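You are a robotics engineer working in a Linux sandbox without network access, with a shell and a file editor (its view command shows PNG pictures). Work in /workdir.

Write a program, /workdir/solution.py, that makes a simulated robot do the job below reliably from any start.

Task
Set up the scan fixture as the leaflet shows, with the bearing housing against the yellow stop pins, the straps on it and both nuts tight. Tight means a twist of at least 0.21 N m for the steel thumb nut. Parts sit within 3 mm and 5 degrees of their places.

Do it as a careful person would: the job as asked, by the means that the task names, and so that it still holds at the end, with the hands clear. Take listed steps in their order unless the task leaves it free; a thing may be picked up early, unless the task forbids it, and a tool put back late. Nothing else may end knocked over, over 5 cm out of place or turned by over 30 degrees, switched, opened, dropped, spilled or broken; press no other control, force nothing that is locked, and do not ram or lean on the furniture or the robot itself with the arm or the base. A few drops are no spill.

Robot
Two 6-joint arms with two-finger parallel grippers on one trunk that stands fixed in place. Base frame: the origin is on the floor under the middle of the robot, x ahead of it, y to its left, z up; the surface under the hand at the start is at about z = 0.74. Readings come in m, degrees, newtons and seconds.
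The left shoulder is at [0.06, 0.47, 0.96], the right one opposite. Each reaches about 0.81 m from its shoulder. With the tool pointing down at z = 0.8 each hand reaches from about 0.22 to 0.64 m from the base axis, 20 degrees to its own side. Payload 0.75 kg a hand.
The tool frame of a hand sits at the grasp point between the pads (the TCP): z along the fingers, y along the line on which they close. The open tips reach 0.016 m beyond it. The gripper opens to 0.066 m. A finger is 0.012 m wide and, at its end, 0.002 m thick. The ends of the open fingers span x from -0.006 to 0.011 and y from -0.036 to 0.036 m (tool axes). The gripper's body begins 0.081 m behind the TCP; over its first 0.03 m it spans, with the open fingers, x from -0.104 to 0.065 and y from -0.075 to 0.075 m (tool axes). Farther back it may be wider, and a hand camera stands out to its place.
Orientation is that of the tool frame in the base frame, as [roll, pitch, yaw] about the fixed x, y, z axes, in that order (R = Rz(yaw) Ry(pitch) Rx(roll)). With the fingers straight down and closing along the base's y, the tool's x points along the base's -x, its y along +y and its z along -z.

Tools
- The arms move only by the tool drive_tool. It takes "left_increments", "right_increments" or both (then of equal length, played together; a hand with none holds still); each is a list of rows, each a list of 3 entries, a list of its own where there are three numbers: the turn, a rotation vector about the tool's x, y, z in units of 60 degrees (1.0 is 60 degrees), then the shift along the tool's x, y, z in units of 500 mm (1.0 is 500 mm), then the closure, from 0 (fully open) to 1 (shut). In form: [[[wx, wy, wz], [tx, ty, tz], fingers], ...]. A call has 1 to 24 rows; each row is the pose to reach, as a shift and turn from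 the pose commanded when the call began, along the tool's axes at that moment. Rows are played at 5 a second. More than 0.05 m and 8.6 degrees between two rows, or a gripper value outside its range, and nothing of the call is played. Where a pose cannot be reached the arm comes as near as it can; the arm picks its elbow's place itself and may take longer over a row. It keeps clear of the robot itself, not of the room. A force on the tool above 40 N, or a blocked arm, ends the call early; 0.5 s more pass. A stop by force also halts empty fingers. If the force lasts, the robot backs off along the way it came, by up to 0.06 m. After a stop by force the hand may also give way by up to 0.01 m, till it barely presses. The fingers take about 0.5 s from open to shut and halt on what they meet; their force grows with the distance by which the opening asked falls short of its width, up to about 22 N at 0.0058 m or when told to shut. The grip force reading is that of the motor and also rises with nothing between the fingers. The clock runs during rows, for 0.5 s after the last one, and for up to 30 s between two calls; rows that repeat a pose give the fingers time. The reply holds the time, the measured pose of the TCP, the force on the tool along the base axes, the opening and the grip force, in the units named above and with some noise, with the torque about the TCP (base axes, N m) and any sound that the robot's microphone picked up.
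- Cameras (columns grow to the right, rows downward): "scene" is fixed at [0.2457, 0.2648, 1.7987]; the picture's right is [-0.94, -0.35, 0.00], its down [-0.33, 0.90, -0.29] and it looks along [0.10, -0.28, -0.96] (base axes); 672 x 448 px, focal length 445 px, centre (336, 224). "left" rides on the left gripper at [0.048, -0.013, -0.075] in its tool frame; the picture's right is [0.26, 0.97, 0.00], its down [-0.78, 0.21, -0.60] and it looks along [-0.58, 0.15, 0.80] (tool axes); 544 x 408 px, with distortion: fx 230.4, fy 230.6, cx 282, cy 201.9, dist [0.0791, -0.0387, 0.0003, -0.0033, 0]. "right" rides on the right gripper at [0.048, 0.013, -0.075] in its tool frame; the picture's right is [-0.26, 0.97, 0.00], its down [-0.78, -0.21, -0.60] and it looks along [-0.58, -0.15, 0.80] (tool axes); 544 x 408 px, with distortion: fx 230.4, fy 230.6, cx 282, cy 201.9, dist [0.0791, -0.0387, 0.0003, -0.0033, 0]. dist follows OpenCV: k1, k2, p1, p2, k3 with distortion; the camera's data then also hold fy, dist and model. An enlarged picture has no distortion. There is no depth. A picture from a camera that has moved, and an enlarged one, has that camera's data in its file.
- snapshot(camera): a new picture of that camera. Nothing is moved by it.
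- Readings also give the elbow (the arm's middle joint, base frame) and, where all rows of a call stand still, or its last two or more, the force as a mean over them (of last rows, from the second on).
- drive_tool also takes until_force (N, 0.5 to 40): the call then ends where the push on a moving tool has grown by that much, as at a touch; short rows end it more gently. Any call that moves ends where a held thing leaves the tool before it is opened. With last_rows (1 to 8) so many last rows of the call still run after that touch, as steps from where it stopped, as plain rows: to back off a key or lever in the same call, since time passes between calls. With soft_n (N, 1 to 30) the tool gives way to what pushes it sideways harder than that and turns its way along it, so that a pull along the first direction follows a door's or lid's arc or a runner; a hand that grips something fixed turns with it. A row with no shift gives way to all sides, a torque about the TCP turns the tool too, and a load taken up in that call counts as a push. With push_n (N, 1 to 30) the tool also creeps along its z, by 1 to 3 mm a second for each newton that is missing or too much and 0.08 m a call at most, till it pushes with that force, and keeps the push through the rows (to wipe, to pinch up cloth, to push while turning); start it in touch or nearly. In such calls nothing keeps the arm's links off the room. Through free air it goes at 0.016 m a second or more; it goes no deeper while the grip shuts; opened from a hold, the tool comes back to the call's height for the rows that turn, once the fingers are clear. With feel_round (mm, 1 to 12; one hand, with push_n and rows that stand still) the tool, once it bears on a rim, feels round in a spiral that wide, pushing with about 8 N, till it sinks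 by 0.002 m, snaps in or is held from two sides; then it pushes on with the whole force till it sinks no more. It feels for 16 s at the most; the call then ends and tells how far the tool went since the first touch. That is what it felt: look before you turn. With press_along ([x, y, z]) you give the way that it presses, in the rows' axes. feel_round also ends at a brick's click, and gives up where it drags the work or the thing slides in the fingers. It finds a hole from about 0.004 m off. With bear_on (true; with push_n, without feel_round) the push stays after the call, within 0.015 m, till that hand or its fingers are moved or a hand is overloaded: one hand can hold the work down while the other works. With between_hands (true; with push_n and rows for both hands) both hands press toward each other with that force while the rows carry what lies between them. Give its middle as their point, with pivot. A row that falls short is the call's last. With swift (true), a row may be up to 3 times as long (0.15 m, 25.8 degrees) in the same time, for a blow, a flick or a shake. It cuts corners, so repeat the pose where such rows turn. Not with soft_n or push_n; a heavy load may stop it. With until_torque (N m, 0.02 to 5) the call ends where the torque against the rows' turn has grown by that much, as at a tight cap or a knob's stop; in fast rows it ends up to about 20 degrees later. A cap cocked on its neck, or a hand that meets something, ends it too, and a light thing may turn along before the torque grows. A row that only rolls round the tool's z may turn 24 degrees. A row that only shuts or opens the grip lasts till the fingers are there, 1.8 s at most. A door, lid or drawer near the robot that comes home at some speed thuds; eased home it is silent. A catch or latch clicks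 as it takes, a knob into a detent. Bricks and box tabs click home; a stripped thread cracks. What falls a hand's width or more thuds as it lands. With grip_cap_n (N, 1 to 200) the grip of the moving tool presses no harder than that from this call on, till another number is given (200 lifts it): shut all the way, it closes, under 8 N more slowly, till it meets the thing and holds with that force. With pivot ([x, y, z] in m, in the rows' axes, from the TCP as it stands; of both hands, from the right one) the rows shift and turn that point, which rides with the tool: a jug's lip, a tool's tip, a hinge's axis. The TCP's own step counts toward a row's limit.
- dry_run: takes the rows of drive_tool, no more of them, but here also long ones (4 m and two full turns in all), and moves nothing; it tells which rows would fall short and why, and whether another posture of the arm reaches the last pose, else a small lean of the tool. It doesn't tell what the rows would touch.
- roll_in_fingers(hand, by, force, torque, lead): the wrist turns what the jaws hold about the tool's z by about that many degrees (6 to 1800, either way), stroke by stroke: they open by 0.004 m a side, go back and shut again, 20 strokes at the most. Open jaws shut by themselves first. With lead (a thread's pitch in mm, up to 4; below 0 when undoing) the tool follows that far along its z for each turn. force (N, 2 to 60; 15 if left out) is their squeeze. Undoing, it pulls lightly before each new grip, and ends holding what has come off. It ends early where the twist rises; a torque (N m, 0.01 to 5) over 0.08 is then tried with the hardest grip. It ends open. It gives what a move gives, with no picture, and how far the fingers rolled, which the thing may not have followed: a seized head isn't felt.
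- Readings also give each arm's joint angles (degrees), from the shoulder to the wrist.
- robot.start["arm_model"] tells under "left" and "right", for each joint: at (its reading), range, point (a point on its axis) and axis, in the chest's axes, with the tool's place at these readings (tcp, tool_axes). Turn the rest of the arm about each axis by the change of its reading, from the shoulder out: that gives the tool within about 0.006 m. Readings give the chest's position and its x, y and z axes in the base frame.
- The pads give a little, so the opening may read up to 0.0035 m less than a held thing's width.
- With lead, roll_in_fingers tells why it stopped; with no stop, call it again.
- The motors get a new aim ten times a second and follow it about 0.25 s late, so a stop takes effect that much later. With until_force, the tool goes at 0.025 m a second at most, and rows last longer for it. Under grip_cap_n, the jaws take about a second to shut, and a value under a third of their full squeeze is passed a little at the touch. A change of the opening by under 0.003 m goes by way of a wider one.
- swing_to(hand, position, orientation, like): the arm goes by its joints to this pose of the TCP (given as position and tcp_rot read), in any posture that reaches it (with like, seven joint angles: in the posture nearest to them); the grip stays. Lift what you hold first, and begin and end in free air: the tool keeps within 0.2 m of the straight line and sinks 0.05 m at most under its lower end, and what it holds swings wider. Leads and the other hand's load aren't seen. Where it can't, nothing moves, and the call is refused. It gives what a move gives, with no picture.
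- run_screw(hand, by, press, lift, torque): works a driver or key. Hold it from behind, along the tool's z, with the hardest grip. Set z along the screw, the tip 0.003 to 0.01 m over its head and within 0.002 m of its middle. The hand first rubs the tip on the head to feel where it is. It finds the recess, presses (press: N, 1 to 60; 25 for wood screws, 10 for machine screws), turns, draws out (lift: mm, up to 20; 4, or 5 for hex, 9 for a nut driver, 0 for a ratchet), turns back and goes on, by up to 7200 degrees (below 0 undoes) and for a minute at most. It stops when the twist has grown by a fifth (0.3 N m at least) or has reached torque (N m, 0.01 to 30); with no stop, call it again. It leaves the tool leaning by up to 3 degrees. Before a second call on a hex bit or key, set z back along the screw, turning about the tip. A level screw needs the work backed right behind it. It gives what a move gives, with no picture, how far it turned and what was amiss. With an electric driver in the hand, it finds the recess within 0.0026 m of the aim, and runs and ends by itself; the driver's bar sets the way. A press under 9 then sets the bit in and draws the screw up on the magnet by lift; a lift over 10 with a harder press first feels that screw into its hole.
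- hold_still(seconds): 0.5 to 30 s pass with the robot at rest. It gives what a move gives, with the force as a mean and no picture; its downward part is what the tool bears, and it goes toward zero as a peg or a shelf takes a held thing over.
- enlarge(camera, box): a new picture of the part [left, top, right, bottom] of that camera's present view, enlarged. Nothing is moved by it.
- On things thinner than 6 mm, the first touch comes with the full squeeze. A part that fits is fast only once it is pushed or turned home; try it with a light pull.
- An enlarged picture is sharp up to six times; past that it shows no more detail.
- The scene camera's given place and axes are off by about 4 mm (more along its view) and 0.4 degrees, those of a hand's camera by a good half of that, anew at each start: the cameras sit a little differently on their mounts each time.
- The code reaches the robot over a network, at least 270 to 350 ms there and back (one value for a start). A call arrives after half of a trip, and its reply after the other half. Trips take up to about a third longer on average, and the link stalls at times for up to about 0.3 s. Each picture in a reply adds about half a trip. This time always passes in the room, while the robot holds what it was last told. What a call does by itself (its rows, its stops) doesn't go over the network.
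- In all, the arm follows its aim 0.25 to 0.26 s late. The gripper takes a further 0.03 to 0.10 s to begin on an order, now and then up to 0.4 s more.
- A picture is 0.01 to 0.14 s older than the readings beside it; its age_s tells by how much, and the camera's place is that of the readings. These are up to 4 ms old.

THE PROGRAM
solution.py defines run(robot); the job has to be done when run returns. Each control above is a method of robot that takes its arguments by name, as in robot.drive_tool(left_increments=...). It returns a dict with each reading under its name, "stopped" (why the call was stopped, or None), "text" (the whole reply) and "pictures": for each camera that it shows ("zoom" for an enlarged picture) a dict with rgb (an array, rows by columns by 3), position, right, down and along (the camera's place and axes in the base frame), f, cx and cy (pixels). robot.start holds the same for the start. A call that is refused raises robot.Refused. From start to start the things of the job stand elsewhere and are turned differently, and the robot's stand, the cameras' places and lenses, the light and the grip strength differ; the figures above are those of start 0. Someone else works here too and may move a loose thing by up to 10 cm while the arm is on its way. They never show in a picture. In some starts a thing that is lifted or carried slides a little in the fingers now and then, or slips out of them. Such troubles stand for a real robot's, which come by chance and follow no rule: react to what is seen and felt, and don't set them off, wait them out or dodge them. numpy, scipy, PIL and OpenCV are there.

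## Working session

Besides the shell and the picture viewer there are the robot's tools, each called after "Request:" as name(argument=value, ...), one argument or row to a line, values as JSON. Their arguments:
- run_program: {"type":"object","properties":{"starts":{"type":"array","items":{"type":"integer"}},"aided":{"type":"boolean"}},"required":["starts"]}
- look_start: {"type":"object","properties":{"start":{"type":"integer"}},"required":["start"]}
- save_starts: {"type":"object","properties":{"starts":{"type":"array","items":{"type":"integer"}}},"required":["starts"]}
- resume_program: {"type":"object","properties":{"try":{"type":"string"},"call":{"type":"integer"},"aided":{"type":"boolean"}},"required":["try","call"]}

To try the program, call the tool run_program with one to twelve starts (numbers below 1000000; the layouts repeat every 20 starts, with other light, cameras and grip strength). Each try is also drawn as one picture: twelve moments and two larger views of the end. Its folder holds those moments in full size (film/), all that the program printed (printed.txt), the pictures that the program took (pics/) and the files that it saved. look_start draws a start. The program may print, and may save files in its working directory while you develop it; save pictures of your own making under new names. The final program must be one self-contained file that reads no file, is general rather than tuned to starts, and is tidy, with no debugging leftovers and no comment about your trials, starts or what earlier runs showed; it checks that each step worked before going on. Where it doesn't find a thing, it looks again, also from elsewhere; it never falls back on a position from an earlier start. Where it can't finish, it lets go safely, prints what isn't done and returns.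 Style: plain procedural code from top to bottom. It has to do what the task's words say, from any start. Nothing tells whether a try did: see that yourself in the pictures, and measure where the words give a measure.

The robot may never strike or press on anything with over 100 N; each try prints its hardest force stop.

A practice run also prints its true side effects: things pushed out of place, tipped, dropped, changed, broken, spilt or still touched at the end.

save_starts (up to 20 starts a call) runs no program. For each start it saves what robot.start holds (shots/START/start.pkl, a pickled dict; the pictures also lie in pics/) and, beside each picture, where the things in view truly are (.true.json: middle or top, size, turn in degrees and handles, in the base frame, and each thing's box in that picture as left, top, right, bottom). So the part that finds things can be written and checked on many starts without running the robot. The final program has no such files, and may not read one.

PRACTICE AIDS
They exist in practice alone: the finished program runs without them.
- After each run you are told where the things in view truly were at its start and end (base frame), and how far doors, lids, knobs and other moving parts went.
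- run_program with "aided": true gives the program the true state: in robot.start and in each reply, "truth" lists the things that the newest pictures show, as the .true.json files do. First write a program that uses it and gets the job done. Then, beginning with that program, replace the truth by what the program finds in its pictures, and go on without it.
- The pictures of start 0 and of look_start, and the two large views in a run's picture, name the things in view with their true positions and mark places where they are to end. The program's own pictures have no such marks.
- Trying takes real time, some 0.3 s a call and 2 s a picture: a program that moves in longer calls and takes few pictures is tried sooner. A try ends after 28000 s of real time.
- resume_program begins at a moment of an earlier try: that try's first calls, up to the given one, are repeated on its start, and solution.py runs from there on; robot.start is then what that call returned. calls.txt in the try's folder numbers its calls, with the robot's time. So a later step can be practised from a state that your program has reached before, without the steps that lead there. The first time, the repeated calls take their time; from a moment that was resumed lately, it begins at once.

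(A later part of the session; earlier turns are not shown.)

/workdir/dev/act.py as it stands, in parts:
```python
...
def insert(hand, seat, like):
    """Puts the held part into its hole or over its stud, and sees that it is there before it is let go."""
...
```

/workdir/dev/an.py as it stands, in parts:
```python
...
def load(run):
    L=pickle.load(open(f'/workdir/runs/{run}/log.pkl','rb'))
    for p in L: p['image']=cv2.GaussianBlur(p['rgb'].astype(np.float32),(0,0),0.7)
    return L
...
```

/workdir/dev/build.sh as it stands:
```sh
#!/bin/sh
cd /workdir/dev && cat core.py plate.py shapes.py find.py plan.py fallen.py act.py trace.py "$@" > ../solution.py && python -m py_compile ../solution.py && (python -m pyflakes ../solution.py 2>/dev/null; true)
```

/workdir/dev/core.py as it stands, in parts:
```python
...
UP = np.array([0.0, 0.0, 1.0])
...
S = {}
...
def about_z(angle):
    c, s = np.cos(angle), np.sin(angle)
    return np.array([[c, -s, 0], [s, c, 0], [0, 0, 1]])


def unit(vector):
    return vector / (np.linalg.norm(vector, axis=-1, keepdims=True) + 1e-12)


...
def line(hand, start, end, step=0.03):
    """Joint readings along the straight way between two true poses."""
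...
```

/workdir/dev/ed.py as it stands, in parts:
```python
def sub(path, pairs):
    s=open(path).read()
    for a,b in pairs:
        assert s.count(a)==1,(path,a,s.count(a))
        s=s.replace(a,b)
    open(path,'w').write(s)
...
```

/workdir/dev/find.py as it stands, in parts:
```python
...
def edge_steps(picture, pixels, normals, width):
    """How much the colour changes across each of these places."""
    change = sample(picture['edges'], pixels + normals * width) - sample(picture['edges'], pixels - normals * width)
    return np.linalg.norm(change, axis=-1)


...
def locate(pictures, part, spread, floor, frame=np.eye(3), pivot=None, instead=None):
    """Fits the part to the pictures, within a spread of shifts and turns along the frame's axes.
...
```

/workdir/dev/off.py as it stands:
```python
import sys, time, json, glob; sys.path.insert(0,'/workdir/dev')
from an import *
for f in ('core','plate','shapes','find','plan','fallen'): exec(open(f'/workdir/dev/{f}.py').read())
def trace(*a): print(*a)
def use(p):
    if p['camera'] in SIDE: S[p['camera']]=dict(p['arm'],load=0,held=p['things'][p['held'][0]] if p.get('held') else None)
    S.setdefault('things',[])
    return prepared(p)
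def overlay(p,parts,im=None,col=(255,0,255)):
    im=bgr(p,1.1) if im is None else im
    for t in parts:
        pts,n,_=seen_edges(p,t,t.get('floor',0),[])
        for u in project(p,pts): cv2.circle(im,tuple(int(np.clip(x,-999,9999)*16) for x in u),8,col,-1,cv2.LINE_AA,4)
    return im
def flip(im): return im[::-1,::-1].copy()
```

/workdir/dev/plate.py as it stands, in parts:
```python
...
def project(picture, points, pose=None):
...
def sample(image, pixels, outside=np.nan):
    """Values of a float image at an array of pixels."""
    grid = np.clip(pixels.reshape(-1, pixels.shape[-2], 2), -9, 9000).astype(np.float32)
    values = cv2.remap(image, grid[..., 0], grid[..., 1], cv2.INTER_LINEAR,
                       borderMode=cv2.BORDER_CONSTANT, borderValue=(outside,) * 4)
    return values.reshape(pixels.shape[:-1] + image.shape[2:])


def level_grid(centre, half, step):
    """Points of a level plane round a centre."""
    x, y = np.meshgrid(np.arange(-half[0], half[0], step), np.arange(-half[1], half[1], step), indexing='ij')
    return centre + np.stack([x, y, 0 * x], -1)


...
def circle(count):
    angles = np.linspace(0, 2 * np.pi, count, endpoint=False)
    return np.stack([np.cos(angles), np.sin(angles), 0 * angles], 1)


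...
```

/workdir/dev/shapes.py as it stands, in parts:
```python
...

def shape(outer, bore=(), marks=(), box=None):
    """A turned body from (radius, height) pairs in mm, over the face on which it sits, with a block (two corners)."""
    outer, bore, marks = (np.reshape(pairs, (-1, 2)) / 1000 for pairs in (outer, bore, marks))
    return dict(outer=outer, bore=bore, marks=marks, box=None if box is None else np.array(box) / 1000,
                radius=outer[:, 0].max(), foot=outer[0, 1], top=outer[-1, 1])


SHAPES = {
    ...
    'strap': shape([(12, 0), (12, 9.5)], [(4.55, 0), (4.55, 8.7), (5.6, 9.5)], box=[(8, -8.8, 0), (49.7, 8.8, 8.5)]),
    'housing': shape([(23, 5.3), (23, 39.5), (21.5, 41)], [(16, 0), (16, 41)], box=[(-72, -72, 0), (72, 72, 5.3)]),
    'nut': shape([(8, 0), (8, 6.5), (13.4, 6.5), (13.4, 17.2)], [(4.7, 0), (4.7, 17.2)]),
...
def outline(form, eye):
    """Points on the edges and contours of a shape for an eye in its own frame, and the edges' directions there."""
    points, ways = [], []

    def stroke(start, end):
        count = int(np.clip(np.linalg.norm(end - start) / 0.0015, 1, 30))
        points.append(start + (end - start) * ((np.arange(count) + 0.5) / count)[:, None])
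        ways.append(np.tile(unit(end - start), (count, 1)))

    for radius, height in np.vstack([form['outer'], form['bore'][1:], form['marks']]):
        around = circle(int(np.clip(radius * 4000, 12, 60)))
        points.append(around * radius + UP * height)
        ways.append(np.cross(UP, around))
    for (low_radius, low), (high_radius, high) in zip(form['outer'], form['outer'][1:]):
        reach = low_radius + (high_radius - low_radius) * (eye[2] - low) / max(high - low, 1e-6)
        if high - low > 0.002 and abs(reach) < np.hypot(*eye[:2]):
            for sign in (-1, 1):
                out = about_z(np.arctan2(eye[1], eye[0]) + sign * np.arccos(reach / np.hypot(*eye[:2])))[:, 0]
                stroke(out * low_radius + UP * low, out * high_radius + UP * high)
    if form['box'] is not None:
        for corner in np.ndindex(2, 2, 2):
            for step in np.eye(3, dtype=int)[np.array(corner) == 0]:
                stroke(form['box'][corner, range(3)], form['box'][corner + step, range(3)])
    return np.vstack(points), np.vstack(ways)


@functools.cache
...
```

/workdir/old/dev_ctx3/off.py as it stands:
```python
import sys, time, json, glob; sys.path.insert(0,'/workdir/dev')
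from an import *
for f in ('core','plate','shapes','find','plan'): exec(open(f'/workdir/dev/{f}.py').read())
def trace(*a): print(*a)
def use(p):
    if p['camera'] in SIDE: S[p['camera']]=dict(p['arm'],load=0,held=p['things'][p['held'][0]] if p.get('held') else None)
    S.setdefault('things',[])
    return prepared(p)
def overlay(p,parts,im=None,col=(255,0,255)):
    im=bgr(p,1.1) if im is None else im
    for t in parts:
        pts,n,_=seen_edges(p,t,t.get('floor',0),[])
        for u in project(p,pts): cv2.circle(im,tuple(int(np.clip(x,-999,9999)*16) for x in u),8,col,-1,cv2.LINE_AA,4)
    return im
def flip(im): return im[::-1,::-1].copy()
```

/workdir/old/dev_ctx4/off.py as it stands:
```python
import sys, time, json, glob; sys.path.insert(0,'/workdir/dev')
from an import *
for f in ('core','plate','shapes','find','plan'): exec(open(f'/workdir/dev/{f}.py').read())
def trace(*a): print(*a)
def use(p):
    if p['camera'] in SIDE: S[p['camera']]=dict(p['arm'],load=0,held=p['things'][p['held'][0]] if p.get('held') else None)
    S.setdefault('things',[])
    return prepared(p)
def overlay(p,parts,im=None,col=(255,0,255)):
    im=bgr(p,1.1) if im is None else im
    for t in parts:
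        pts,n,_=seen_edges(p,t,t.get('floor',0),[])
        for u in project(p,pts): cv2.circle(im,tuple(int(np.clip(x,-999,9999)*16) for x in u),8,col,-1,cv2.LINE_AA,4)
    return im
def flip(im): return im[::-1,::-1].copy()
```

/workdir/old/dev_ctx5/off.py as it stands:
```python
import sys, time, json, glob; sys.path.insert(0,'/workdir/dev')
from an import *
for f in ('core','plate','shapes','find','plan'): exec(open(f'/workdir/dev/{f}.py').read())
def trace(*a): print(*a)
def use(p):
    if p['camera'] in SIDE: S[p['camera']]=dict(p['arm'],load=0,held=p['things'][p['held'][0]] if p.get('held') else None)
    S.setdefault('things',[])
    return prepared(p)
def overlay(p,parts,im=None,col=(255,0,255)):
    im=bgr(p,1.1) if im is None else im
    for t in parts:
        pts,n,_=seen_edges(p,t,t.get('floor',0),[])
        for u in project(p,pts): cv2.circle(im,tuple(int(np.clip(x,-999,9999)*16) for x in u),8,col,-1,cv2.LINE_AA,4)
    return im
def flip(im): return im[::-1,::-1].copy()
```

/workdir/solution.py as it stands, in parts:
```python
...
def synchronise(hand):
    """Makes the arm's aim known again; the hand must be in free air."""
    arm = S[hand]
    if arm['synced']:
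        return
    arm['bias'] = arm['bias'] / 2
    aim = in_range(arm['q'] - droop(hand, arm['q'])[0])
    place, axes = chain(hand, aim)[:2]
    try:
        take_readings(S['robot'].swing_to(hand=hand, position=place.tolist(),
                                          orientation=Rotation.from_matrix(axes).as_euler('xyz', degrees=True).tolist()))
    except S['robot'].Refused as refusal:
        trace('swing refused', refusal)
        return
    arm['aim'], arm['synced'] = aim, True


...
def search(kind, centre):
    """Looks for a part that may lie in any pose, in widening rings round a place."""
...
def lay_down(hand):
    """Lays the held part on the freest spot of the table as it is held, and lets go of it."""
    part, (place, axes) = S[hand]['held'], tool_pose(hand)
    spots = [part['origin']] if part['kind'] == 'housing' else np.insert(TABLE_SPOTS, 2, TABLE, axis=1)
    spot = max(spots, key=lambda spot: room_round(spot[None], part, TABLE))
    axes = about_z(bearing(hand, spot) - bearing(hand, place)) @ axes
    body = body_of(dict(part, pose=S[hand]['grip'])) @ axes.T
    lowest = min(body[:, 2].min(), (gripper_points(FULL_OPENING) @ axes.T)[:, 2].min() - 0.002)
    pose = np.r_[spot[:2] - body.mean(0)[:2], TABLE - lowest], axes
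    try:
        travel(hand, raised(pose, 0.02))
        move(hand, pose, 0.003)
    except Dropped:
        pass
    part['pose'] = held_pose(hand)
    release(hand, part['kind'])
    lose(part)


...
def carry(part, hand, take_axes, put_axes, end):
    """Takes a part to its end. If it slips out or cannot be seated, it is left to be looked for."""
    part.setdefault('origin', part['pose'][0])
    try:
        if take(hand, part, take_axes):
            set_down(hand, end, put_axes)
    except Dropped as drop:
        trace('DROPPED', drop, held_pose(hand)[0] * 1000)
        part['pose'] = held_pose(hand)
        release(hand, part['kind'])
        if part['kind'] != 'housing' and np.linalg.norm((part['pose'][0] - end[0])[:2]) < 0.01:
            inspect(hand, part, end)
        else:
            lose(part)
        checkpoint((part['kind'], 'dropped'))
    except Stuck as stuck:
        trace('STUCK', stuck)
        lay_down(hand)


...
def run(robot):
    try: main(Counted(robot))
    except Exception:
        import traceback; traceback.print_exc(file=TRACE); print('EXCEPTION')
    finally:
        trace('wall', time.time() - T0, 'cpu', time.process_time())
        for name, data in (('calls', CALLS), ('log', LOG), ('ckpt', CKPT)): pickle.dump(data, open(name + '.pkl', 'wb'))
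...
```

View /workdir/start0/pics/000_scene.png

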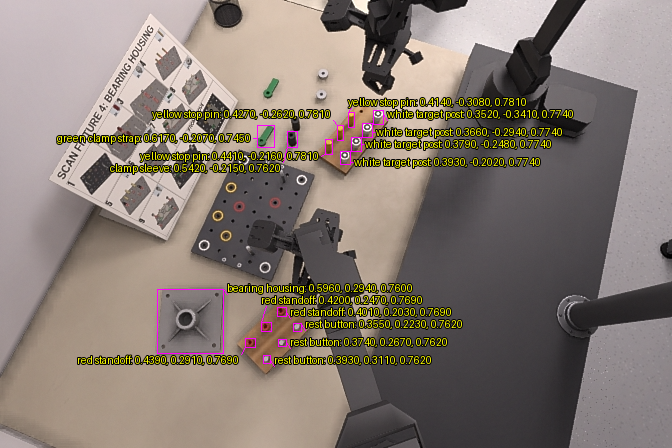

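```bash
cd /workdir; ls runs | tail -30; cat dev/an.py dev/ed.py dev/tv.sh dev/mock.py dev/droptest.py; df -h /workdir | tail -1
```

```text
012_start7
013_start0
014_start0
015_start0
016_start0
017_start0
018_start1
018_start10
018_start11
018_start13
018_start28
018_start29
018_start3
018_start32
018_start36
018_start5
018_start6
018_start7
019_start1006
019_start1007
019_start1008
019_start1009
019_start1010
019_start1011
019_start40
019_start41
019_start42
019_start43
019_start44
019_start45
import sys, pickle, numpy as np, cv2
sys.path.insert(0,'/workdir')
from tile import tile
np.set_printoptions(precision=2,suppress=True,linewidth=190)
def load(run):
    L=pickle.load(open(f'/workdir/runs/{run}/log.pkl','rb'))
    for p in L: p['image']=cv2.GaussianBlur(p['rgb'].astype(np.float32),(0,0),0.7)
    return L
def bgr(p,gain=1.0): return np.clip(p['rgb'][:,:,::-1]*gain,0,255).astype('u1').copy()
def sub(path, pairs):
    s=open(path).read()
    for a,b in pairs:
        assert s.count(a)==1,(path,a,s.count(a))
        s=s.replace(a,b)
    open(path,'w').write(s)
def between(path,a,b):
    s=open(path).read(); i=s.index(a); return s[i:s.index(b,i)] if b else s[i:]
#!/bin/sh
# tv.sh run from to
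awk -v a="$2" -v b="$3" '$1+0>=a && $1+0<=b' /workdir/runs/$1/trace.txt | grep -v "  miss \| plate \|  shut " | cut -c1-${4:-170}
"""Offline dry run of the control flow: ideal arm, stubbed vision."""
import sys, os, pickle, numpy as np
os.makedirs('/tmp/mock', exist_ok=True); os.chdir('/tmp/mock')
exec(open('/workdir/solution.py').read())
class Refused(Exception): pass
class Mock:
    Refused = Refused
    def __init__(self, s):
        self.start = pickle.load(open('/workdir/shots/%d/start.pkl' % s, 'rb')); self.t = 0; self.start['truth'] = []
        self.cmd = {h: (np.array(self.start[h + '_position']), Rotation.from_euler('xyz', self.start[h + '_tcp_rot'], degrees=True).as_matrix()) for h in SIDE}
        self.open = {h: 0.066 for h in SIDE}; self.tw = 0; self.turned = 0; self.minq5 = 9
    def q(self, h):
        q = nominal_joints(h, *self.cmd[h]); return q + (droop(h, q)[0] - S[h]['bias'] if S.get(h, {}).get('aim') is not None else 0)
    def reply(self, stopped=None):
        r = dict(t=self.t, stopped=stopped, text='', pictures={})
        for h in SIDE:
            q = self.q(h); p, R = chain(h, q)[:2]
            r.update({h + '_position': p, h + '_tcp_rot': Rotation.from_matrix(R).as_euler('xyz', degrees=True), h + '_opening': self.open[h], h + '_joint angles': np.insert(np.degrees(q), 2, 0), h + '_ft_force': [0, 0, 0], h + '_wrist_torque': [0, 0, self.tw]})
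        return r
    def drive_tool(self, left_increments=None, right_increments=None, until_torque=None, **k):
        h = 'left' if left_increments else 'right'; rows = left_increments or right_increments
        assert 1 <= len(rows) <= 24
        p0, R0 = self.cmd[h]; last = (p0, R0)
        for w, t, g in rows:
            new = p0 + R0 @ np.array(t) * 0.5, R0 @ rot(np.radians(np.array(w) * 60))
            turn = rotvec(last[1].T @ new[1])
            assert np.linalg.norm(new[0] - last[0]) < 0.05 and np.degrees(np.linalg.norm(turn)) < (24 if np.hypot(*turn[:2]) < 1e-3 else 8.6) and 0 <= g <= 1
            q = nominal_joints(h, *new); self.minq5 = min(self.minq5, q[4])
            if q[4] > 2.2 or q[4] < 0.15 or abs(q[5]) > 3.1 or abs(q[3]) > 3.1 or np.abs(q - nominal_joints(h, *last)).max() > 0.6: print('JOINTS', S.get('tag'), np.degrees(q))
            last = new
        self.cmd[h] = last; self.t += 0.2 * len(rows) + 0.9
        near = S[h]['held'] or min(S['things'], key=lambda t: np.linalg.norm(t['pose'][0] + t['pose'][1][:, 2] * GRIPS.get(t['kind'], [9])[0] - tool_pose(h)[0]), default=None)
        self.open[h] = (1 - g) * 0.066 if g < 1 else 2 * SHAPES[near['kind']]['radius'] - 0.001
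        self.turned += bool(until_torque); self.tw = 0.5 if self.turned % 8 == 0 and self.turned else 0.1
        return self.reply('torque' if until_torque and self.turned % 8 == 0 else None)
    def swing_to(self, hand, position, orientation):
        self.cmd[hand] = np.array(position), Rotation.from_euler('xyz', orientation, degrees=True).as_matrix(); self.t += 1.5; return self.reply()
    def hold_still(self, seconds): return self.reply()
    def snapshot(self, camera, box=None):
        p = dict(self.start['pictures'][camera]); self.t += 0.6
        if box: assert 0 <= box[0] < box[2] <= p['rgb'].shape[1] + 1e-6 and 0 <= box[1] < box[3] <= p['rgb'].shape[0] + 1e-6, box
        if camera in SIDE:
            P, R = chain(camera, self.q(camera))[:2]; o, A = S[camera]['mount']; A = R @ A
            p.update(position=P + R @ o, right=A[:, 0], down=A[:, 1], along=A[:, 2])
        return dict(self.reply(), pictures={camera: p, 'zoom': p})
    enlarge = snapshot
s = int(sys.argv[1]); state = pickle.load(open('/workdir/runs/012_start%d/ckpt.pkl' % s, 'rb'))[0]['state']
_locate = locate
def locate(pictures, part, *a, **k):
    _locate(pictures, part, *a, **k); return dict(part, match=0.9)
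def learn_from_plate(p, rough=False): S[p['camera']]['views'].append(0); return True
def find_fingers(p): return 0.6, S[p['camera']]['mount']
def looks_right(*a): return True
def take_stock(p, kind, middle):
    if not S.get('got ' + kind): S['things'] += [t for t in state['things'] if t['kind'] == kind]; S['got ' + kind] = 1
_droop, _follow = droop, follow
def droop(h, q): return _droop(h, q)[0], np.zeros(6)
def follow(*a, force=None, **k): return _follow(*a, force=None if force is None else force * 0, **k)
if len(sys.argv) > 2: exec(sys.argv[2])
m = Mock(s); run(m); print('t', m.t, 'min q5', m.minq5)
exec(open('/workdir/dev/off.py').read()); exec(open('/workdir/dev/fallen.py').read())
import ast
def cases(s):
    L=load(f'018_start{s}'); lies=[l for l in open(f'/workdir/runs/018_start{s}/trace.txt') if 'LIES' in l]
    for l in lies:
        t=float(l.split()[0]); kind=l.split()[2]; ts=ast.literal_eval('['+l.split('] [',1)[1])
        P=[p for p in L if p['tag']=='drop '+kind and p['camera']!='scene' and t<p['t']<t+35][:3]
        if ts and len(P)==3: yield t,kind,ts[0],P
def setup(P):
    S['things']=P[0]['things']; S['blocks']=P[0]['blocks']; S['reply']={'t':0}
    return [use(p) for p in P]
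def centre(part):
    f=SHAPES[part['kind']]; return part['pose'][0]+part['pose'][1]@np.array([0.0189*(part['kind']=='strap'),0,(f['foot']+f['top'])/2])
if __name__=='__main__':
  rng=np.random.default_rng(0)
  for s in sys.argv[1:]:
    for t,kind,truth,P in cases(s):
        P=setup(P); c=np.array(truth['centre'])+[0.0022,0,0]; t0=time.time()
        fits=find_fallen(P,kind,np.r_[c[:2]+rng.uniform(-0.02,0.02,2),TABLE],0.06)
        good=[np.linalg.norm(centre(f)-c)<0.005 for f in fits]
        b=max(range(len(fits)),key=lambda i:fits[i]['match']); f=fits[b]
        wrong=max([f['match'] for f in fits if np.linalg.norm(centre(f)-c)>0.015],default=0)
        print(s,round(t),kind,'tilt',truth['tilt'],'| best #%d %.2f off %.1f tilt %.0f | first good %s | best far %.2f | %.0fs'%(b,f['match'],np.linalg.norm(centre(f)-c)*1000,np.degrees(np.arccos(np.clip(f['pose'][1][2,2],-1,1))),good.index(True) if any(good) else None,wrong,time.time()-t0),flush=True)
        pickle.dump(fits,open(f'/tmp/fits_{s}_{round(t)}.pkl','wb'))
/dev/vda        252G  8.6G   73G  11% /
```

```bash
cd /workdir; cp -r dev old/dev_ctx6; cat > dev/final.py <<'EOF'
"""Builds the trace-free solution.py."""
import re, subprocess, sys
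text = ''.join(open('/workdir/dev/%s.py' % f).read() for f in 'core plate shapes find plan fallen act main'.split())
lines = [l for l in text.split('\n') if not re.search(r'\b(trace|trace_picture|trace_call|checkpoint|truth_of)\(', l)]
text = re.sub(r'\n{4,}', '\n\n\n', '\n'.join(lines)).replace('Refused as refusal:', 'Refused:').replace('Dropped as drop:', 'Dropped:').replace('Stuck as stuck:', 'Stuck:').rstrip() + '\n'
out = sys.argv[1] if len(sys.argv) > 1 else '/workdir/solution.py'
open(out, 'w').write(text)
compile(text, out, 'exec')
subprocess.run([sys.executable, '-m', 'pyflakes', out], stderr=subprocess.DEVNULL)
print(len(text.split('\n')), 'lines; longest', max(map(len, text.split('\n'))))
EOF
python dev/final.py /tmp/final.py; python -m pyflakes --version; grep -n "trace\|truth" /tmp/final.py; dev/tv.sh 019_start45 0 9999 150 | grep -n -A45 "housing')" | head -90
```

```text
1840 lines; longest 131
131: 623.6 == checkpoint 11 (11, 'housing') call 306
132- 632.8 take left housing lean 30 at [626.55 307.2  739.99] moved [-0.33  0.62  0.06] 0.66
133- 644.6    in hand [-0.57  0.61 -3.36] [ 0.08 -0.95 -1.03] 0.53
134- 644.6    in hand [-0.2   0.81 -4.91] [-0.11  0.37 -6.03] 0.69
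135- 644.6    in hand [-0.36  0.78 -4.88] [-0.03  0.52  3.94] 0.75
136- 644.6    in hand [-0.24  0.79 -4.85] [-0.04  0.37  2.91] 0.68
137- 650.4    down [ 2.52 -3.2   6.32]
138- 654.9    hop [-1.18 -3.36  7.02] -0.43 [0.02 3.21 0.61] [-3.6, 0.6, 4.5]
139- 659.1    hop [-1.72 -1.87  6.81] -0.23 [0.86 1.5  1.17] [-11.2, 9.2, 5.1]
140- 663.1    hop [-0.14 -0.89  6.84] -0.07 [-0.75  0.58 -0.65] [-10.6, 8.8, 4.3]
141- 667.2    hop [ 0.82 -1.13  6.87] 0.07 [-1.73  0.92 -1.82] [1.9, -2.4, 3.8]
142- 671.2    hop [0.15 0.12 6.96] -0.2 [-1.27 -0.32 -0.98] [-8.7, 8.4, 3.9]
143- 683.1    housing [560.98  -1.8  793.53] -0.24 [-0.76  2.36 -0.42] 0.24 [([0.558, -0.001, 0.819], -79.0, 7)]
144- 704.7 search housing [560.98  -1.8  761.  ] [565.79   1.31 757.69] 0.18
145- 731.7 search housing [680.98  -1.8  761.  ] [745.51  40.73 757.66] 0.28
146- 765.9 search housing [620.98 102.13 761.  ] [698.24  73.88 755.88] 0.17
147- 795.1 search housing [500.98 102.13 761.  ] [511.44  76.49 755.79] 0.19
148- 834.8 search housing [440.98  -1.8  761.  ] [516.36 -56.18 755.83] 0.17
149- 869.5 search housing [ 500.98 -105.72  761.  ] [527.06 -72.65 754.81] 0.22
150- 904.3 search housing [ 620.98 -105.72  761.  ] [696.89 -99.23 758.07] 0.22
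151- 936.2 search housing [720.   -1.8 761. ] [742.15  38.98 759.77] 0.27
152- 972.9 search housing [720.  113.2 761. ] [767.53  75.67 739.21] 0.24
153-1006.1 search housing [675.98 197.39 761.  ] [747.77 118.32 758.07] 0.24
154-1043.9 search housing [560.98 228.2  761.  ] [615.86 144.41 756.04] 0.14
155-1082.3 search housing [445.98 197.39 761.  ] [460.74 137.05 761.7 ] 0.17
156-1116.0 search housing [361.79 113.2  761.  ] [412.7  123.15 759.54] 0.14
157-1157.5 search housing [330.98  -1.8  761.  ] [406.99  43.89 760.75] 0.15
158-1191.6 search housing [ 361.79 -116.8   761.  ] [ 442.93 -127.61  757.41] 0.1
159-1224.4 search housing [ 445.98 -200.98  761.  ] [ 471.53 -134.98  756.11] 0.14
160-1257.6 search housing [ 560.98 -231.8   761.  ] [ 610.29 -154.54  757.01] 0.12
161-1291.2 search housing [ 675.98 -200.98  761.  ] [ 742.86 -130.65  740.22] 0.24
162-1324.3 search housing [ 720.  -116.8  761. ] [ 743.31 -107.05  740.36] 0.22
163-1438.8 TROUBLE a housing cannot be found
164-1444.8 wall 2616.6565256118774 cpu 427.256528856
python3.13: No module named pyflakes
```

```bash
cd /workdir; cat > /tmp/v1.py <<'EOF'
exec(open('/workdir/dev/off.py').read())
ims=[]
for run in ('019_start45','019_start40','019_start41','019_start42','019_start43','019_start44'):
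    L=load(run)
    P=[p for p in L if p['tag']=='housing' and p.get('held')]
    p=use(P[0]); S['things']=p['things']
    print(run,len(P),p['t'],p['rgb'].shape,p['f'])
    ims.append(overlay(p,[p['things'][p['held'][0]]]))
cv2.imwrite('/tmp/a.png',np.vstack([np.hstack(ims[:3]),np.hstack(ims[3:])]))
EOF
python /tmp/v1.py
```

```text
019_start45 1 644.6 (410, 544, 3) 288.2
019_start40 1 623.2 (410, 544, 3) 288.2
019_start41 1 630.4 (410, 544, 3) 288.2
019_start42 2 647.0 (410, 544, 3) 288.2
019_start43 1 650.8 (410, 544, 3) 288.2
019_start44 2 687.7 (410, 544, 3) 288.2
```

View /tmp/a.png

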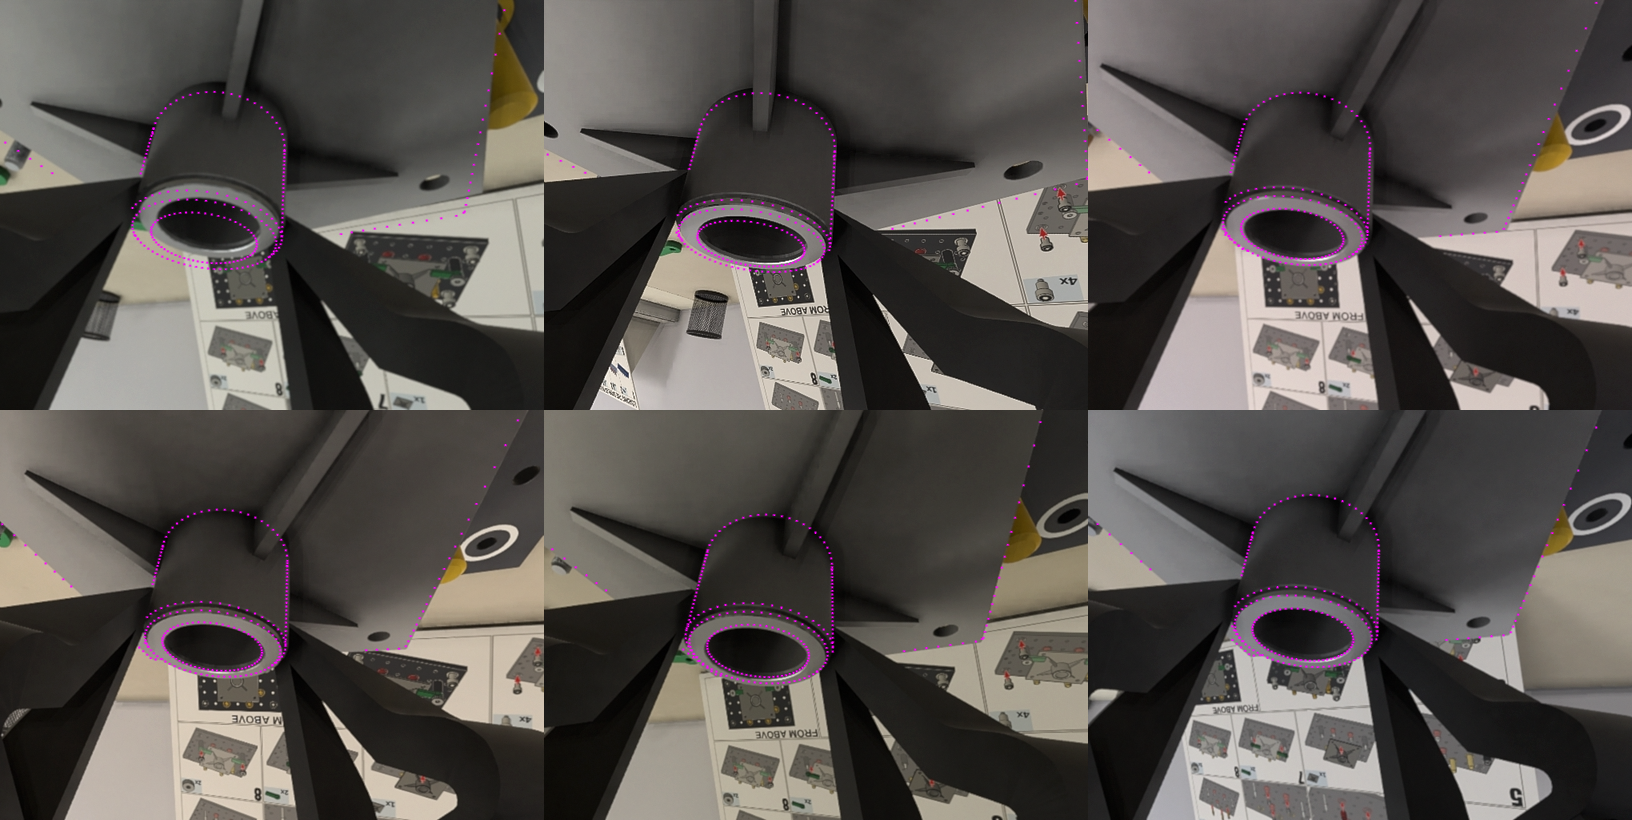

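```bash
cd /workdir; cat > /tmp/v2.py <<'EOF'
exec(open('/workdir/dev/off.py').read())
L=load('019_start42')
P=[p for p in L if p['tag']=='housing']
for i,p in enumerate(P): print(i,round(p['t']),p['camera'],p['rgb'].shape,round(p['f']),p.get('held'))
nxt=[p for p in L if p['tag']=='strap'][0]
h=[t for t in nxt['things'] if t['kind']=='housing'][0]
ims=[]
for p in P[-2:]:
    p=use(p)
    g=level_grid(np.array([0,0,0.0053]),(0.08,0.08),0.0002)
    im=sample(p['image'],project(p,h['pose'][0]+g@h['pose'][1].T),0)
    im=np.clip(im[:,:,::-1]*1.6,0,255).astype('u1').copy()
    for k in range(0,800,50):
        cv2.line(im,(k,0),(k,8),(0,255,255)); cv2.line(im,(0,k),(8,k),(0,255,255))
    ims.append(im)
cv2.imwrite('/tmp/a.png',np.hstack(ims))
EOF
python /tmp/v2.py
```

```text
0 636 left (410, 544, 3) 288 []
1 647 left (410, 544, 3) 288 [8]
2 682 left (408, 544, 3) 230 []
3 686 left (408, 544, 3) 230 []
4 701 left (410, 544, 3) 288 [8]
5 731 left (408, 544, 3) 230 []
6 735 left (408, 544, 3) 230 []
```

View /tmp/a.png

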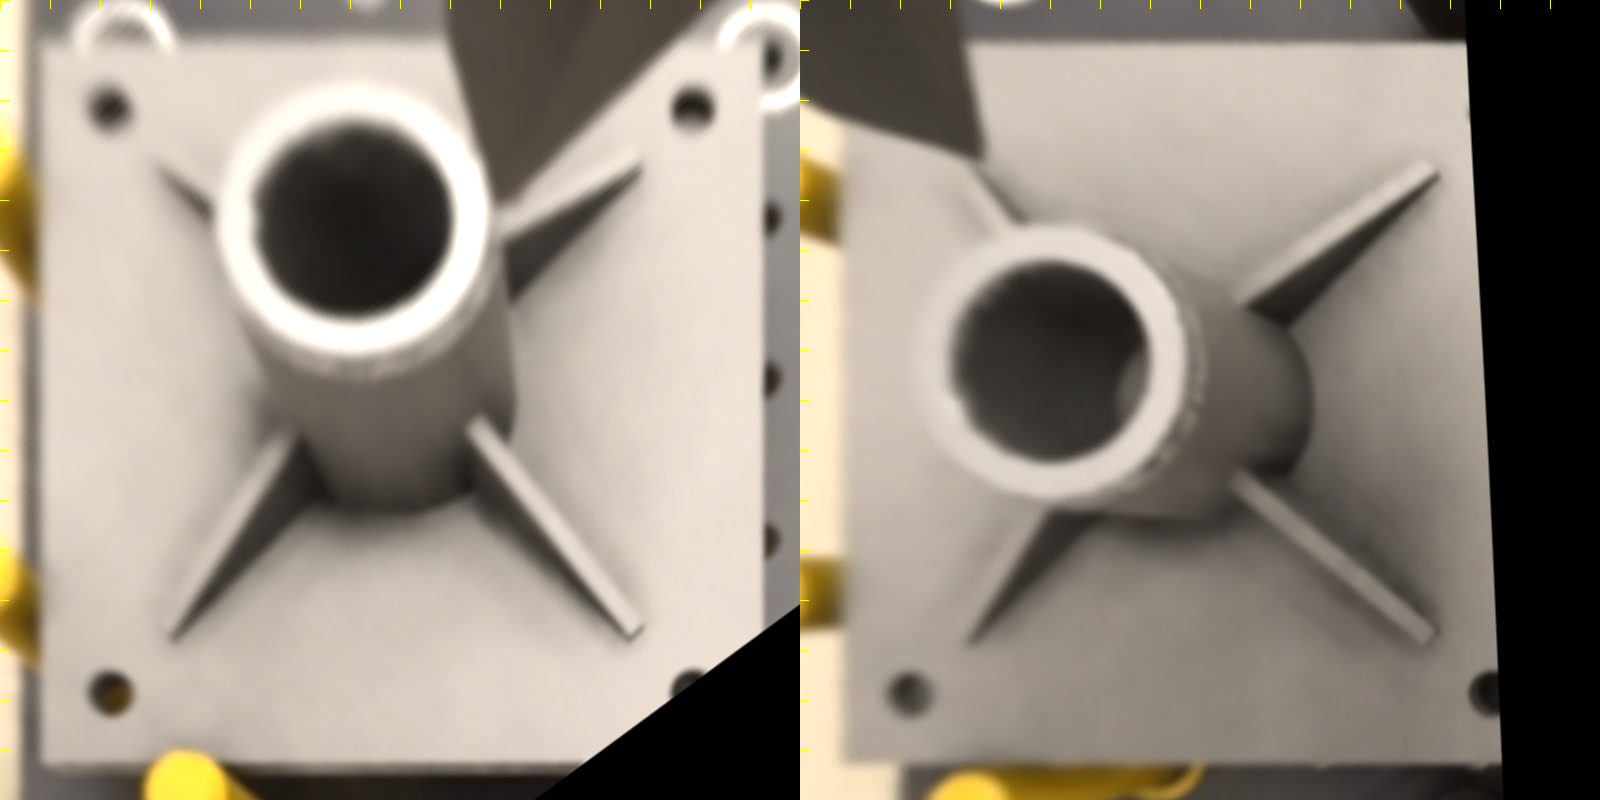

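```bash
cd /workdir; python - <<'EOF'
import sys; sys.path.insert(0,'dev')
from ed import *
sub('dev/shapes.py',[
('''def shape(outer, bore=(), marks=(), box=None):
    """A turned body from (radius, height) pairs in mm, over the face on which it sits, with a block (two corners)."""
    outer, bore, marks = (np.reshape(pairs, (-1, 2)) / 1000 for pairs in (outer, bore, marks))
    return dict(outer=outer, bore=bore, marks=marks, box=None if box is None else np.array(box) / 1000,
                radius=outer[:, 0].max(), foot=outer[0, 1], top=outer[-1, 1])

''','''def shape(outer, bore=(), marks=(), box=None, lines=()):
    """A turned body from (radius, height) pairs in mm, over the face on which it sits, with a block (two corners)."""
    outer, bore, marks = (np.reshape(pairs, (-1, 2)) / 1000 for pairs in (outer, bore, marks))
    return dict(outer=outer, bore=bore, marks=marks, box=None if box is None else np.array(box) / 1000,
                lines=np.array(lines) / 1000, radius=outer[:, 0].max(), foot=outer[0, 1], top=outer[-1, 1])


def ribs_and_holes():
    """The edges of the housing's four ribs and corner holes."""
    rim = circle(16) * 4.5 + [82.3, 0, 5.3]
    lines = [*zip(rim, np.roll(rim, 1, 0))] + [((23, y, 19), (66, y, 6.5)) for y in (-2, 2)]
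    return np.vstack([lines @ about_z(angle).T for angle in np.radians([45, 135, 225, 315])])

'''),
('''[(16, 0), (16, 41)], box=[(-72, -72, 0), (72, 72, 5.3)]),''','''[(16, 0), (16, 41)], box=[(-72, -72, 0), (72, 72, 5.3)],
                     lines=ribs_and_holes()),'''),
('''0.0015, 1, 30))''','''0.0015, 1, 64))'''),
('''                stroke(form['box'][corner, range(3)], form['box'][corner + step, range(3)])
''','''                stroke(form['box'][corner, range(3)], form['box'][corner + step, range(3)])
    for start, end in form['lines']:
        stroke(start, end)
'''),
])
EOF
cat > /tmp/v3.py <<'EOF'
exec(open('/workdir/dev/off.py').read())
data=[]
for run in ('019_start40','019_start41','019_start42','019_start43','019_start44'):
    L=load(run)
    P=[p for p in L if p['tag']=='housing']
    nxt=[p for p in L if p['tag']=='strap'][0]
    h=[t for t in nxt['things'] if t['kind']=='housing'][0]
    data+=[(use(p),h['pose']) for p in P[-2:]]
    p=use(P[0]); S['things']=[]
    h=[t for t in p['things'] if t['kind']=='housing'][0]
    f=locate([p],h,[0.003,0.003,0.001,0.005,0.005,0.03],0.74); print(run,f['match'])
    data.append((p,f['pose']))
def merit(x):
    h0,r1,h1,t=x; tot=[]
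    for p,pose in data:
        for a in np.radians([45,135,225,315]):
            for s in (-1,1):
                A=np.array([23,s*t,h0])/1000;B=np.array([r1,s*t,h1])/1000
                pts=(A+(B-A)*np.linspace(0.05,0.95,20)[:,None])@about_z(a).T@pose[1].T+pose[0]
                u=project(p,pts); n=unit(u[-1]-u[0])[::-1]*[1,-1]
                st=edge_steps(p,u,n,0.7); tot.append(np.nan_to_num(st/(st+1.5)).mean())
    return np.mean(tot)
from scipy.optimize import minimize
best=max(((merit((h0,66,h1,t)),h0,h1,t) for h0 in range(14,27,2) for h1 in (5.3,6.5,8) for t in (1.5,2,2.5)))
print(best)
r=minimize(lambda x:-merit((x[0],66,x[1],x[2])),best[1:],method='Nelder-Mead'); print(r.x,r.fun)
def merit2(x):
    tot=[]
    for p,pose in data:
        for a in np.radians([45,135,225,315]):
            c=circle(16); f=lambda q:project(p,(q+[x[0],0,5.3])/1000@about_z(a).T@pose[1].T+pose[0])
            u=f(c*x[1]); n=unit(f(c*x[1]+np.cross(UP,c)*0.1)-u)[:,::-1]*[1,-1]
            st=edge_steps(p,u,n,0.7); tot.append(np.nan_to_num(st/(st+1.5)).mean())
    return np.mean(tot)
r=minimize(lambda x:-merit2(x),[82.3,4.4],method='Nelder-Mead',options=dict(initial_simplex=[[82.3,4.4],[82.8,4.4],[82.3,4.8]])); print(r.x,r.fun)
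EOF
python /tmp/v3.py
```

```text
019_start40 0.667296786389414
019_start41 0.657243816254417
019_start42 0.6925795053003534
019_start43 0.656896551724138
019_start44 0.7212230215827338
(np.float32(0.352428), 20, 8, 2)
[20.44  7.37  2.03] -0.3602308928966522
[82.12  4.34] -0.3722849488258362
```

```bash
cd /workdir; sed -i 's/circle(16) \* 4.5 + \[82.3, 0, 5.3\]/circle(16) * 4.35 + [82.1, 0, 5.3]/; s/((23, y, 19), (66, y, 6.5))/((23, y, 20.4), (66, y, 7.3))/' dev/shapes.py; for r in 40 41 42 43 44 45; do echo "=== $r"; grep -n "DROPPED\|STUCK\|search\|closer\|rake\|not there\|no grip\|TROUBLE\|stopped" runs/019_start$r/trace.txt | grep -v "stopped.*torque" | grep -v "search housing" | cut -c1-190 | head -40; done
```

```text
=== 40
267: 819.2 not there nut
=== 41
350:1069.2 rake right [ 495.75 -192.9   772.35] [-30.   0.   0.]
354:1117.3 search nut [ 498.87 -197.94  761.  ] [ 474.41 -134.35  767.71] 0.39
355:1147.4    closer [ 472.98 -140.59  767.77] [-1.   -0.    0.04] 0.27 []
356:1173.9 search nut [ 618.87 -197.94  761.  ] [ 635.06 -137.93  771.61] 0.26
357:1207.8 search nut [558.87 -94.02 761.  ] [ 627.83 -115.26  765.65] 0.24
358:1240.0 search nut [438.87 -94.02 761.  ] [ 484.43 -159.    766.39] 0.3
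359:1267.4 search nut [ 378.87 -197.94  761.  ] [ 411.57 -207.36  739.86] 0.36
360:1293.6    closer [ 410.63 -209.67  757.62] [ 0.19  0.01 -0.98] 0.46 []
361:1318.9 search nut [ 438.87 -301.87  761.  ] [ 410.38 -227.26  754.29] 0.21
375:1415.4 search nut [ 328.88 -110.53  761.  ] [330.26 -88.43 753.55] 0.34
376:1440.7    closer [329.72 -89.68 751.99] [-0.   -1.    0.03] 0.37 []
377:1463.8 search nut [ 448.88 -110.53  761.  ] [ 472.21 -125.19  768.56] 0.33
378:1490.2 search nut [388.88  -6.61 761.  ] [454.27   5.93 758.62] 0.27
379:1518.8 search nut [280.    -6.61 761.  ] [322.47 -79.72 750.04] 0.23
380:1546.5 search nut [ 280.   -110.53  761.  ] [ 318.3  -123.74  748.82] 0.33
381:1570.2 search nut [ 280.   -214.45  761.  ] [ 311.25 -134.59  751.28] 0.3
382:1596.1 search nut [ 388.88 -214.45  761.  ] [ 454.12 -206.55  775.96] 0.3
383:1624.6 search nut [ 558.88 -110.53  761.  ] [ 627.5  -116.26  765.56] 0.22
384:1658.0 search nut [528.06   4.47 761.  ] [543.36  28.35 811.85] 0.25
385:1684.2 search nut [443.88  88.66 761.  ] [436.93  15.8  752.52] 0.31
386:1712.0 search nut [328.88 119.47 761.  ] [391.05  34.47 753.16] 0.0
387:1735.5 search nut [280.    88.66 761.  ] [202.15  19.94 748.13] 0.23
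388:1760.4 search nut [280.     4.47 761.  ] [201.92 -79.48 746.88] 0.26
389:1791.5 search nut [ 280.   -110.53  761.  ] [ 326.22 -111.04  751.38] 0.35
390:1815.8    closer [327.14 -95.47 742.84] [ 0.02 -0.6   0.8 ] 0.36 []
391:1836.9 search nut [ 280.   -225.53  761.  ] [ 337.27 -143.    759.11] 0.22
392:1863.3 search nut [ 280.   -309.71  761.  ] [ 202.65 -282.27  749.65] 0.07
393:1890.3 search nut [ 328.88 -340.53  761.  ] [ 418.82 -351.99  771.81] 0.32
394:1917.5 search nut [ 443.88 -309.71  761.  ] [ 522.92 -331.49  780.55] 0.09
395:1944.2 search nut [ 528.06 -225.53  761.  ] [ 536.29 -174.16  773.38] 0.28
507:2365.0 not there post
508:2383.8 search post [ 484.89 -203.38  761.  ] [ 493.77 -142.95  764.66] 0.25
509:2414.5 search post [ 604.89 -203.38  761.  ] [ 642.83 -120.52  786.04] 0.31
510:2444.5 search post [544.89 -99.46 761.  ] [ 518.21 -169.34  780.63] 0.18
511:2474.8 search post [424.89 -99.46 761.  ] [ 452.08 -111.98  791.04] 0.18
512:2504.1 search post [ 364.89 -203.38  761.  ] [ 331.21 -141.81  772.74] 0.31
513:2530.9 search post [ 424.89 -307.31  761.  ] [ 460.43 -354.58  774.16] 0.02
514:2557.7 search post [ 544.89 -307.31  761.  ] [ 560.39 -350.75  769.75] 0.25
515:2581.5 search post [ 714.89 -203.38  761.  ] [ 768.5  -178.66  773.37] 0.27
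516:2606.0 search post [684.08 -88.38 761.  ] [748.42 -98.04 748.2 ] 0.29
=== 42
=== 43
363:1159.5 stopped right stopped in row 8 (right hand): the held thing left the tool; the commanded pose is now the measured one
364:1159.5 DROPPED the nut slipped out of the fingers [ 660.27 -391.88  856.64]
367:1174.2 not there nut
385:1240.3 search nut [519.94 -99.78 761.  ] [542.03 -42.69 809.36] 0.34
386:1273.0    closer [537.27 -27.59 818.23] [-0.64  0.56 -0.52] 0.29 []
387:1295.0 search nut [639.94 -99.78 761.  ] [ 630.45 -128.45  773.72] 0.25
388:1324.2 search nut [579.94   4.14 761.  ] [632.62  -9.62 793.83] 0.31
389:1353.4 search nut [459.94   4.14 761.  ] [525.07 -20.53 806.94] 0.25
390:1388.1 search nut [399.94 -99.78 761.  ] [ 464.64 -125.27  771.27] 0.33
391:1416.0    closer [ 471.96 -129.75  769.6 ] [-1.   -0.01 -0.07] 0.28 []
392:1440.3 search nut [ 459.94 -203.71  761.  ] [ 501.14 -201.51  771.67] 0.34
393:1466.5    closer [ 493.46 -201.16  773.49] [-0.04 -1.    0.08] 0.28 []
394:1489.7 search nut [ 579.94 -203.71  761.  ] [ 659.06 -142.98  777.78] 0.26
395:1510.8 search nut [720.   -99.78 761.  ] [ 765.84 -168.83  760.32] 0.55
396:1532.9    closer [ 755.28 -162.38  746.88] [0.73 0.02 0.68] 0.5 []
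397:1532.9 rake right [ 760.54 -164.73  783.83] [-30.   0.   0.]
401:1636.6 search nut [ 720.   -162.38  761.  ] [ 762.03 -107.53  743.99] 0.46
402:1655.5    closer [763.34 -97.93 760.57] [-0.75 -0.02 -0.66] 0.37 []
403:1676.0 search nut [ 720.   -162.38  761.  ] [ 746.38 -128.15  745.37] 0.49
404:1697.4    closer [ 747.7  -120.01  743.33] [0.73 0.03 0.68] 0.44 []
405:1717.0 search nut [720.   -58.45 761.  ] [757.35  -8.86 758.97] 0.5
406:1739.1    closer [758.39   0.34 760.55] [-0.71  0.1  -0.7 ] 0.41 []
407:1759.1 search nut [695.28 -58.45 761.  ] [754.14  -2.62 743.35] 0.61
408:1780.8    closer [757.21   3.04 759.5 ] [-0.68 -0.02 -0.73] 0.47 []
409:1802.2 search nut [ 635.28 -162.38  761.  ] [ 637.43 -135.65  764.93] 0.27
410:1825.7 search nut [ 695.28 -266.3   761.  ] [ 764.74 -193.8   761.18] 0.4
411:1846.8    closer [ 763.64 -170.17  763.1 ] [-0.69 -0.02 -0.72] 0.4 []
412:1846.8 rake right [746.47   5.11 780.18] [-27.72  11.48   0.  ]
416:1974.0 search nut [720.     3.04 761.  ] [753.1  -12.79 743.47] 0.5
417:2002.5    closer [753.76   1.9  742.36] [ 0.67 -0.21  0.71] 0.41 []
418:2029.5 search nut [720.     3.04 761.  ] [776.66 -12.09 758.56] 0.39
419:2061.0    closer [756.72  -5.9  744.69] [0.57 0.02 0.82] 0.36 []
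420:2087.7 search nut [720.   106.96 761.  ] [741.81 133.04 743.57] 0.42
421:2108.1    closer [740.71 141.02 746.71] [ 0.68 -0.21  0.7 ] 0.52 []
422:2130.0 search nut [697.21 106.96 761.  ] [741.61 134.3  743.88] 0.46
423:2150.7    closer [743.42 131.72 747.57] [0.73 0.03 0.68] 0.4 []
424:2150.7 rake left [735.03 144.04 780.7 ] [-30.   0.   0.]
428:2195.1 search nut [720.   141.02 761.  ] [741.48 138.5  745.27] 0.43
429:2215.5    closer [746.07 129.99 744.69] [0.75 0.02 0.66] 0.41 []
430:2234.1 search nut [720.   141.02 761.  ] [742.58 137.02 743.77] 0.48
=== 44
263: 820.2 stopped left stopped in row 9 (left hand): the held thing left the tool; the commanded pose is now the measured one
264: 820.2 DROPPED the strap slipped out of the fingers [322.4   33.43 842.18]
266: 845.4 search strap [322.4   33.43 761.  ] [319.15  70.36 753.17] 0.63
267: 877.5    closer [319.69  70.36 751.77] [-0.94  0.35  0.  ] 0.72 [([0.654, -0.208, 0.745], -96.0, 0)]
268: 877.5 rake left [316.84  69.45 779.24] [-21.21 -21.21   0.  ]
270: 925.4 search strap [319.69  70.36 761.  ] [304.13  51.4  751.64] 0.53
271: 959.8    closer [304.53  51.42 751.63] [-0.94  0.33 -0.  ] 0.74 [([0.654, -0.208, 0.745], -96.0, 0)]
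272: 959.8 rake left [301.47  50.33 779.08] [ 21.21 -21.21   0.  ]
279:1008.7 DROPPED the strap slipped out of the fingers [306.52  42.54 751.78]
405:1436.5 stopped right stopped in row 8 (right hand): the held thing left the tool; the commanded pose is now the measured one
406:1436.5 DROPPED the nut slipped out of the fingers [ 685.29 -386.33  838.71]
=== 45
249:1438.8 TROUBLE a housing cannot be found
```

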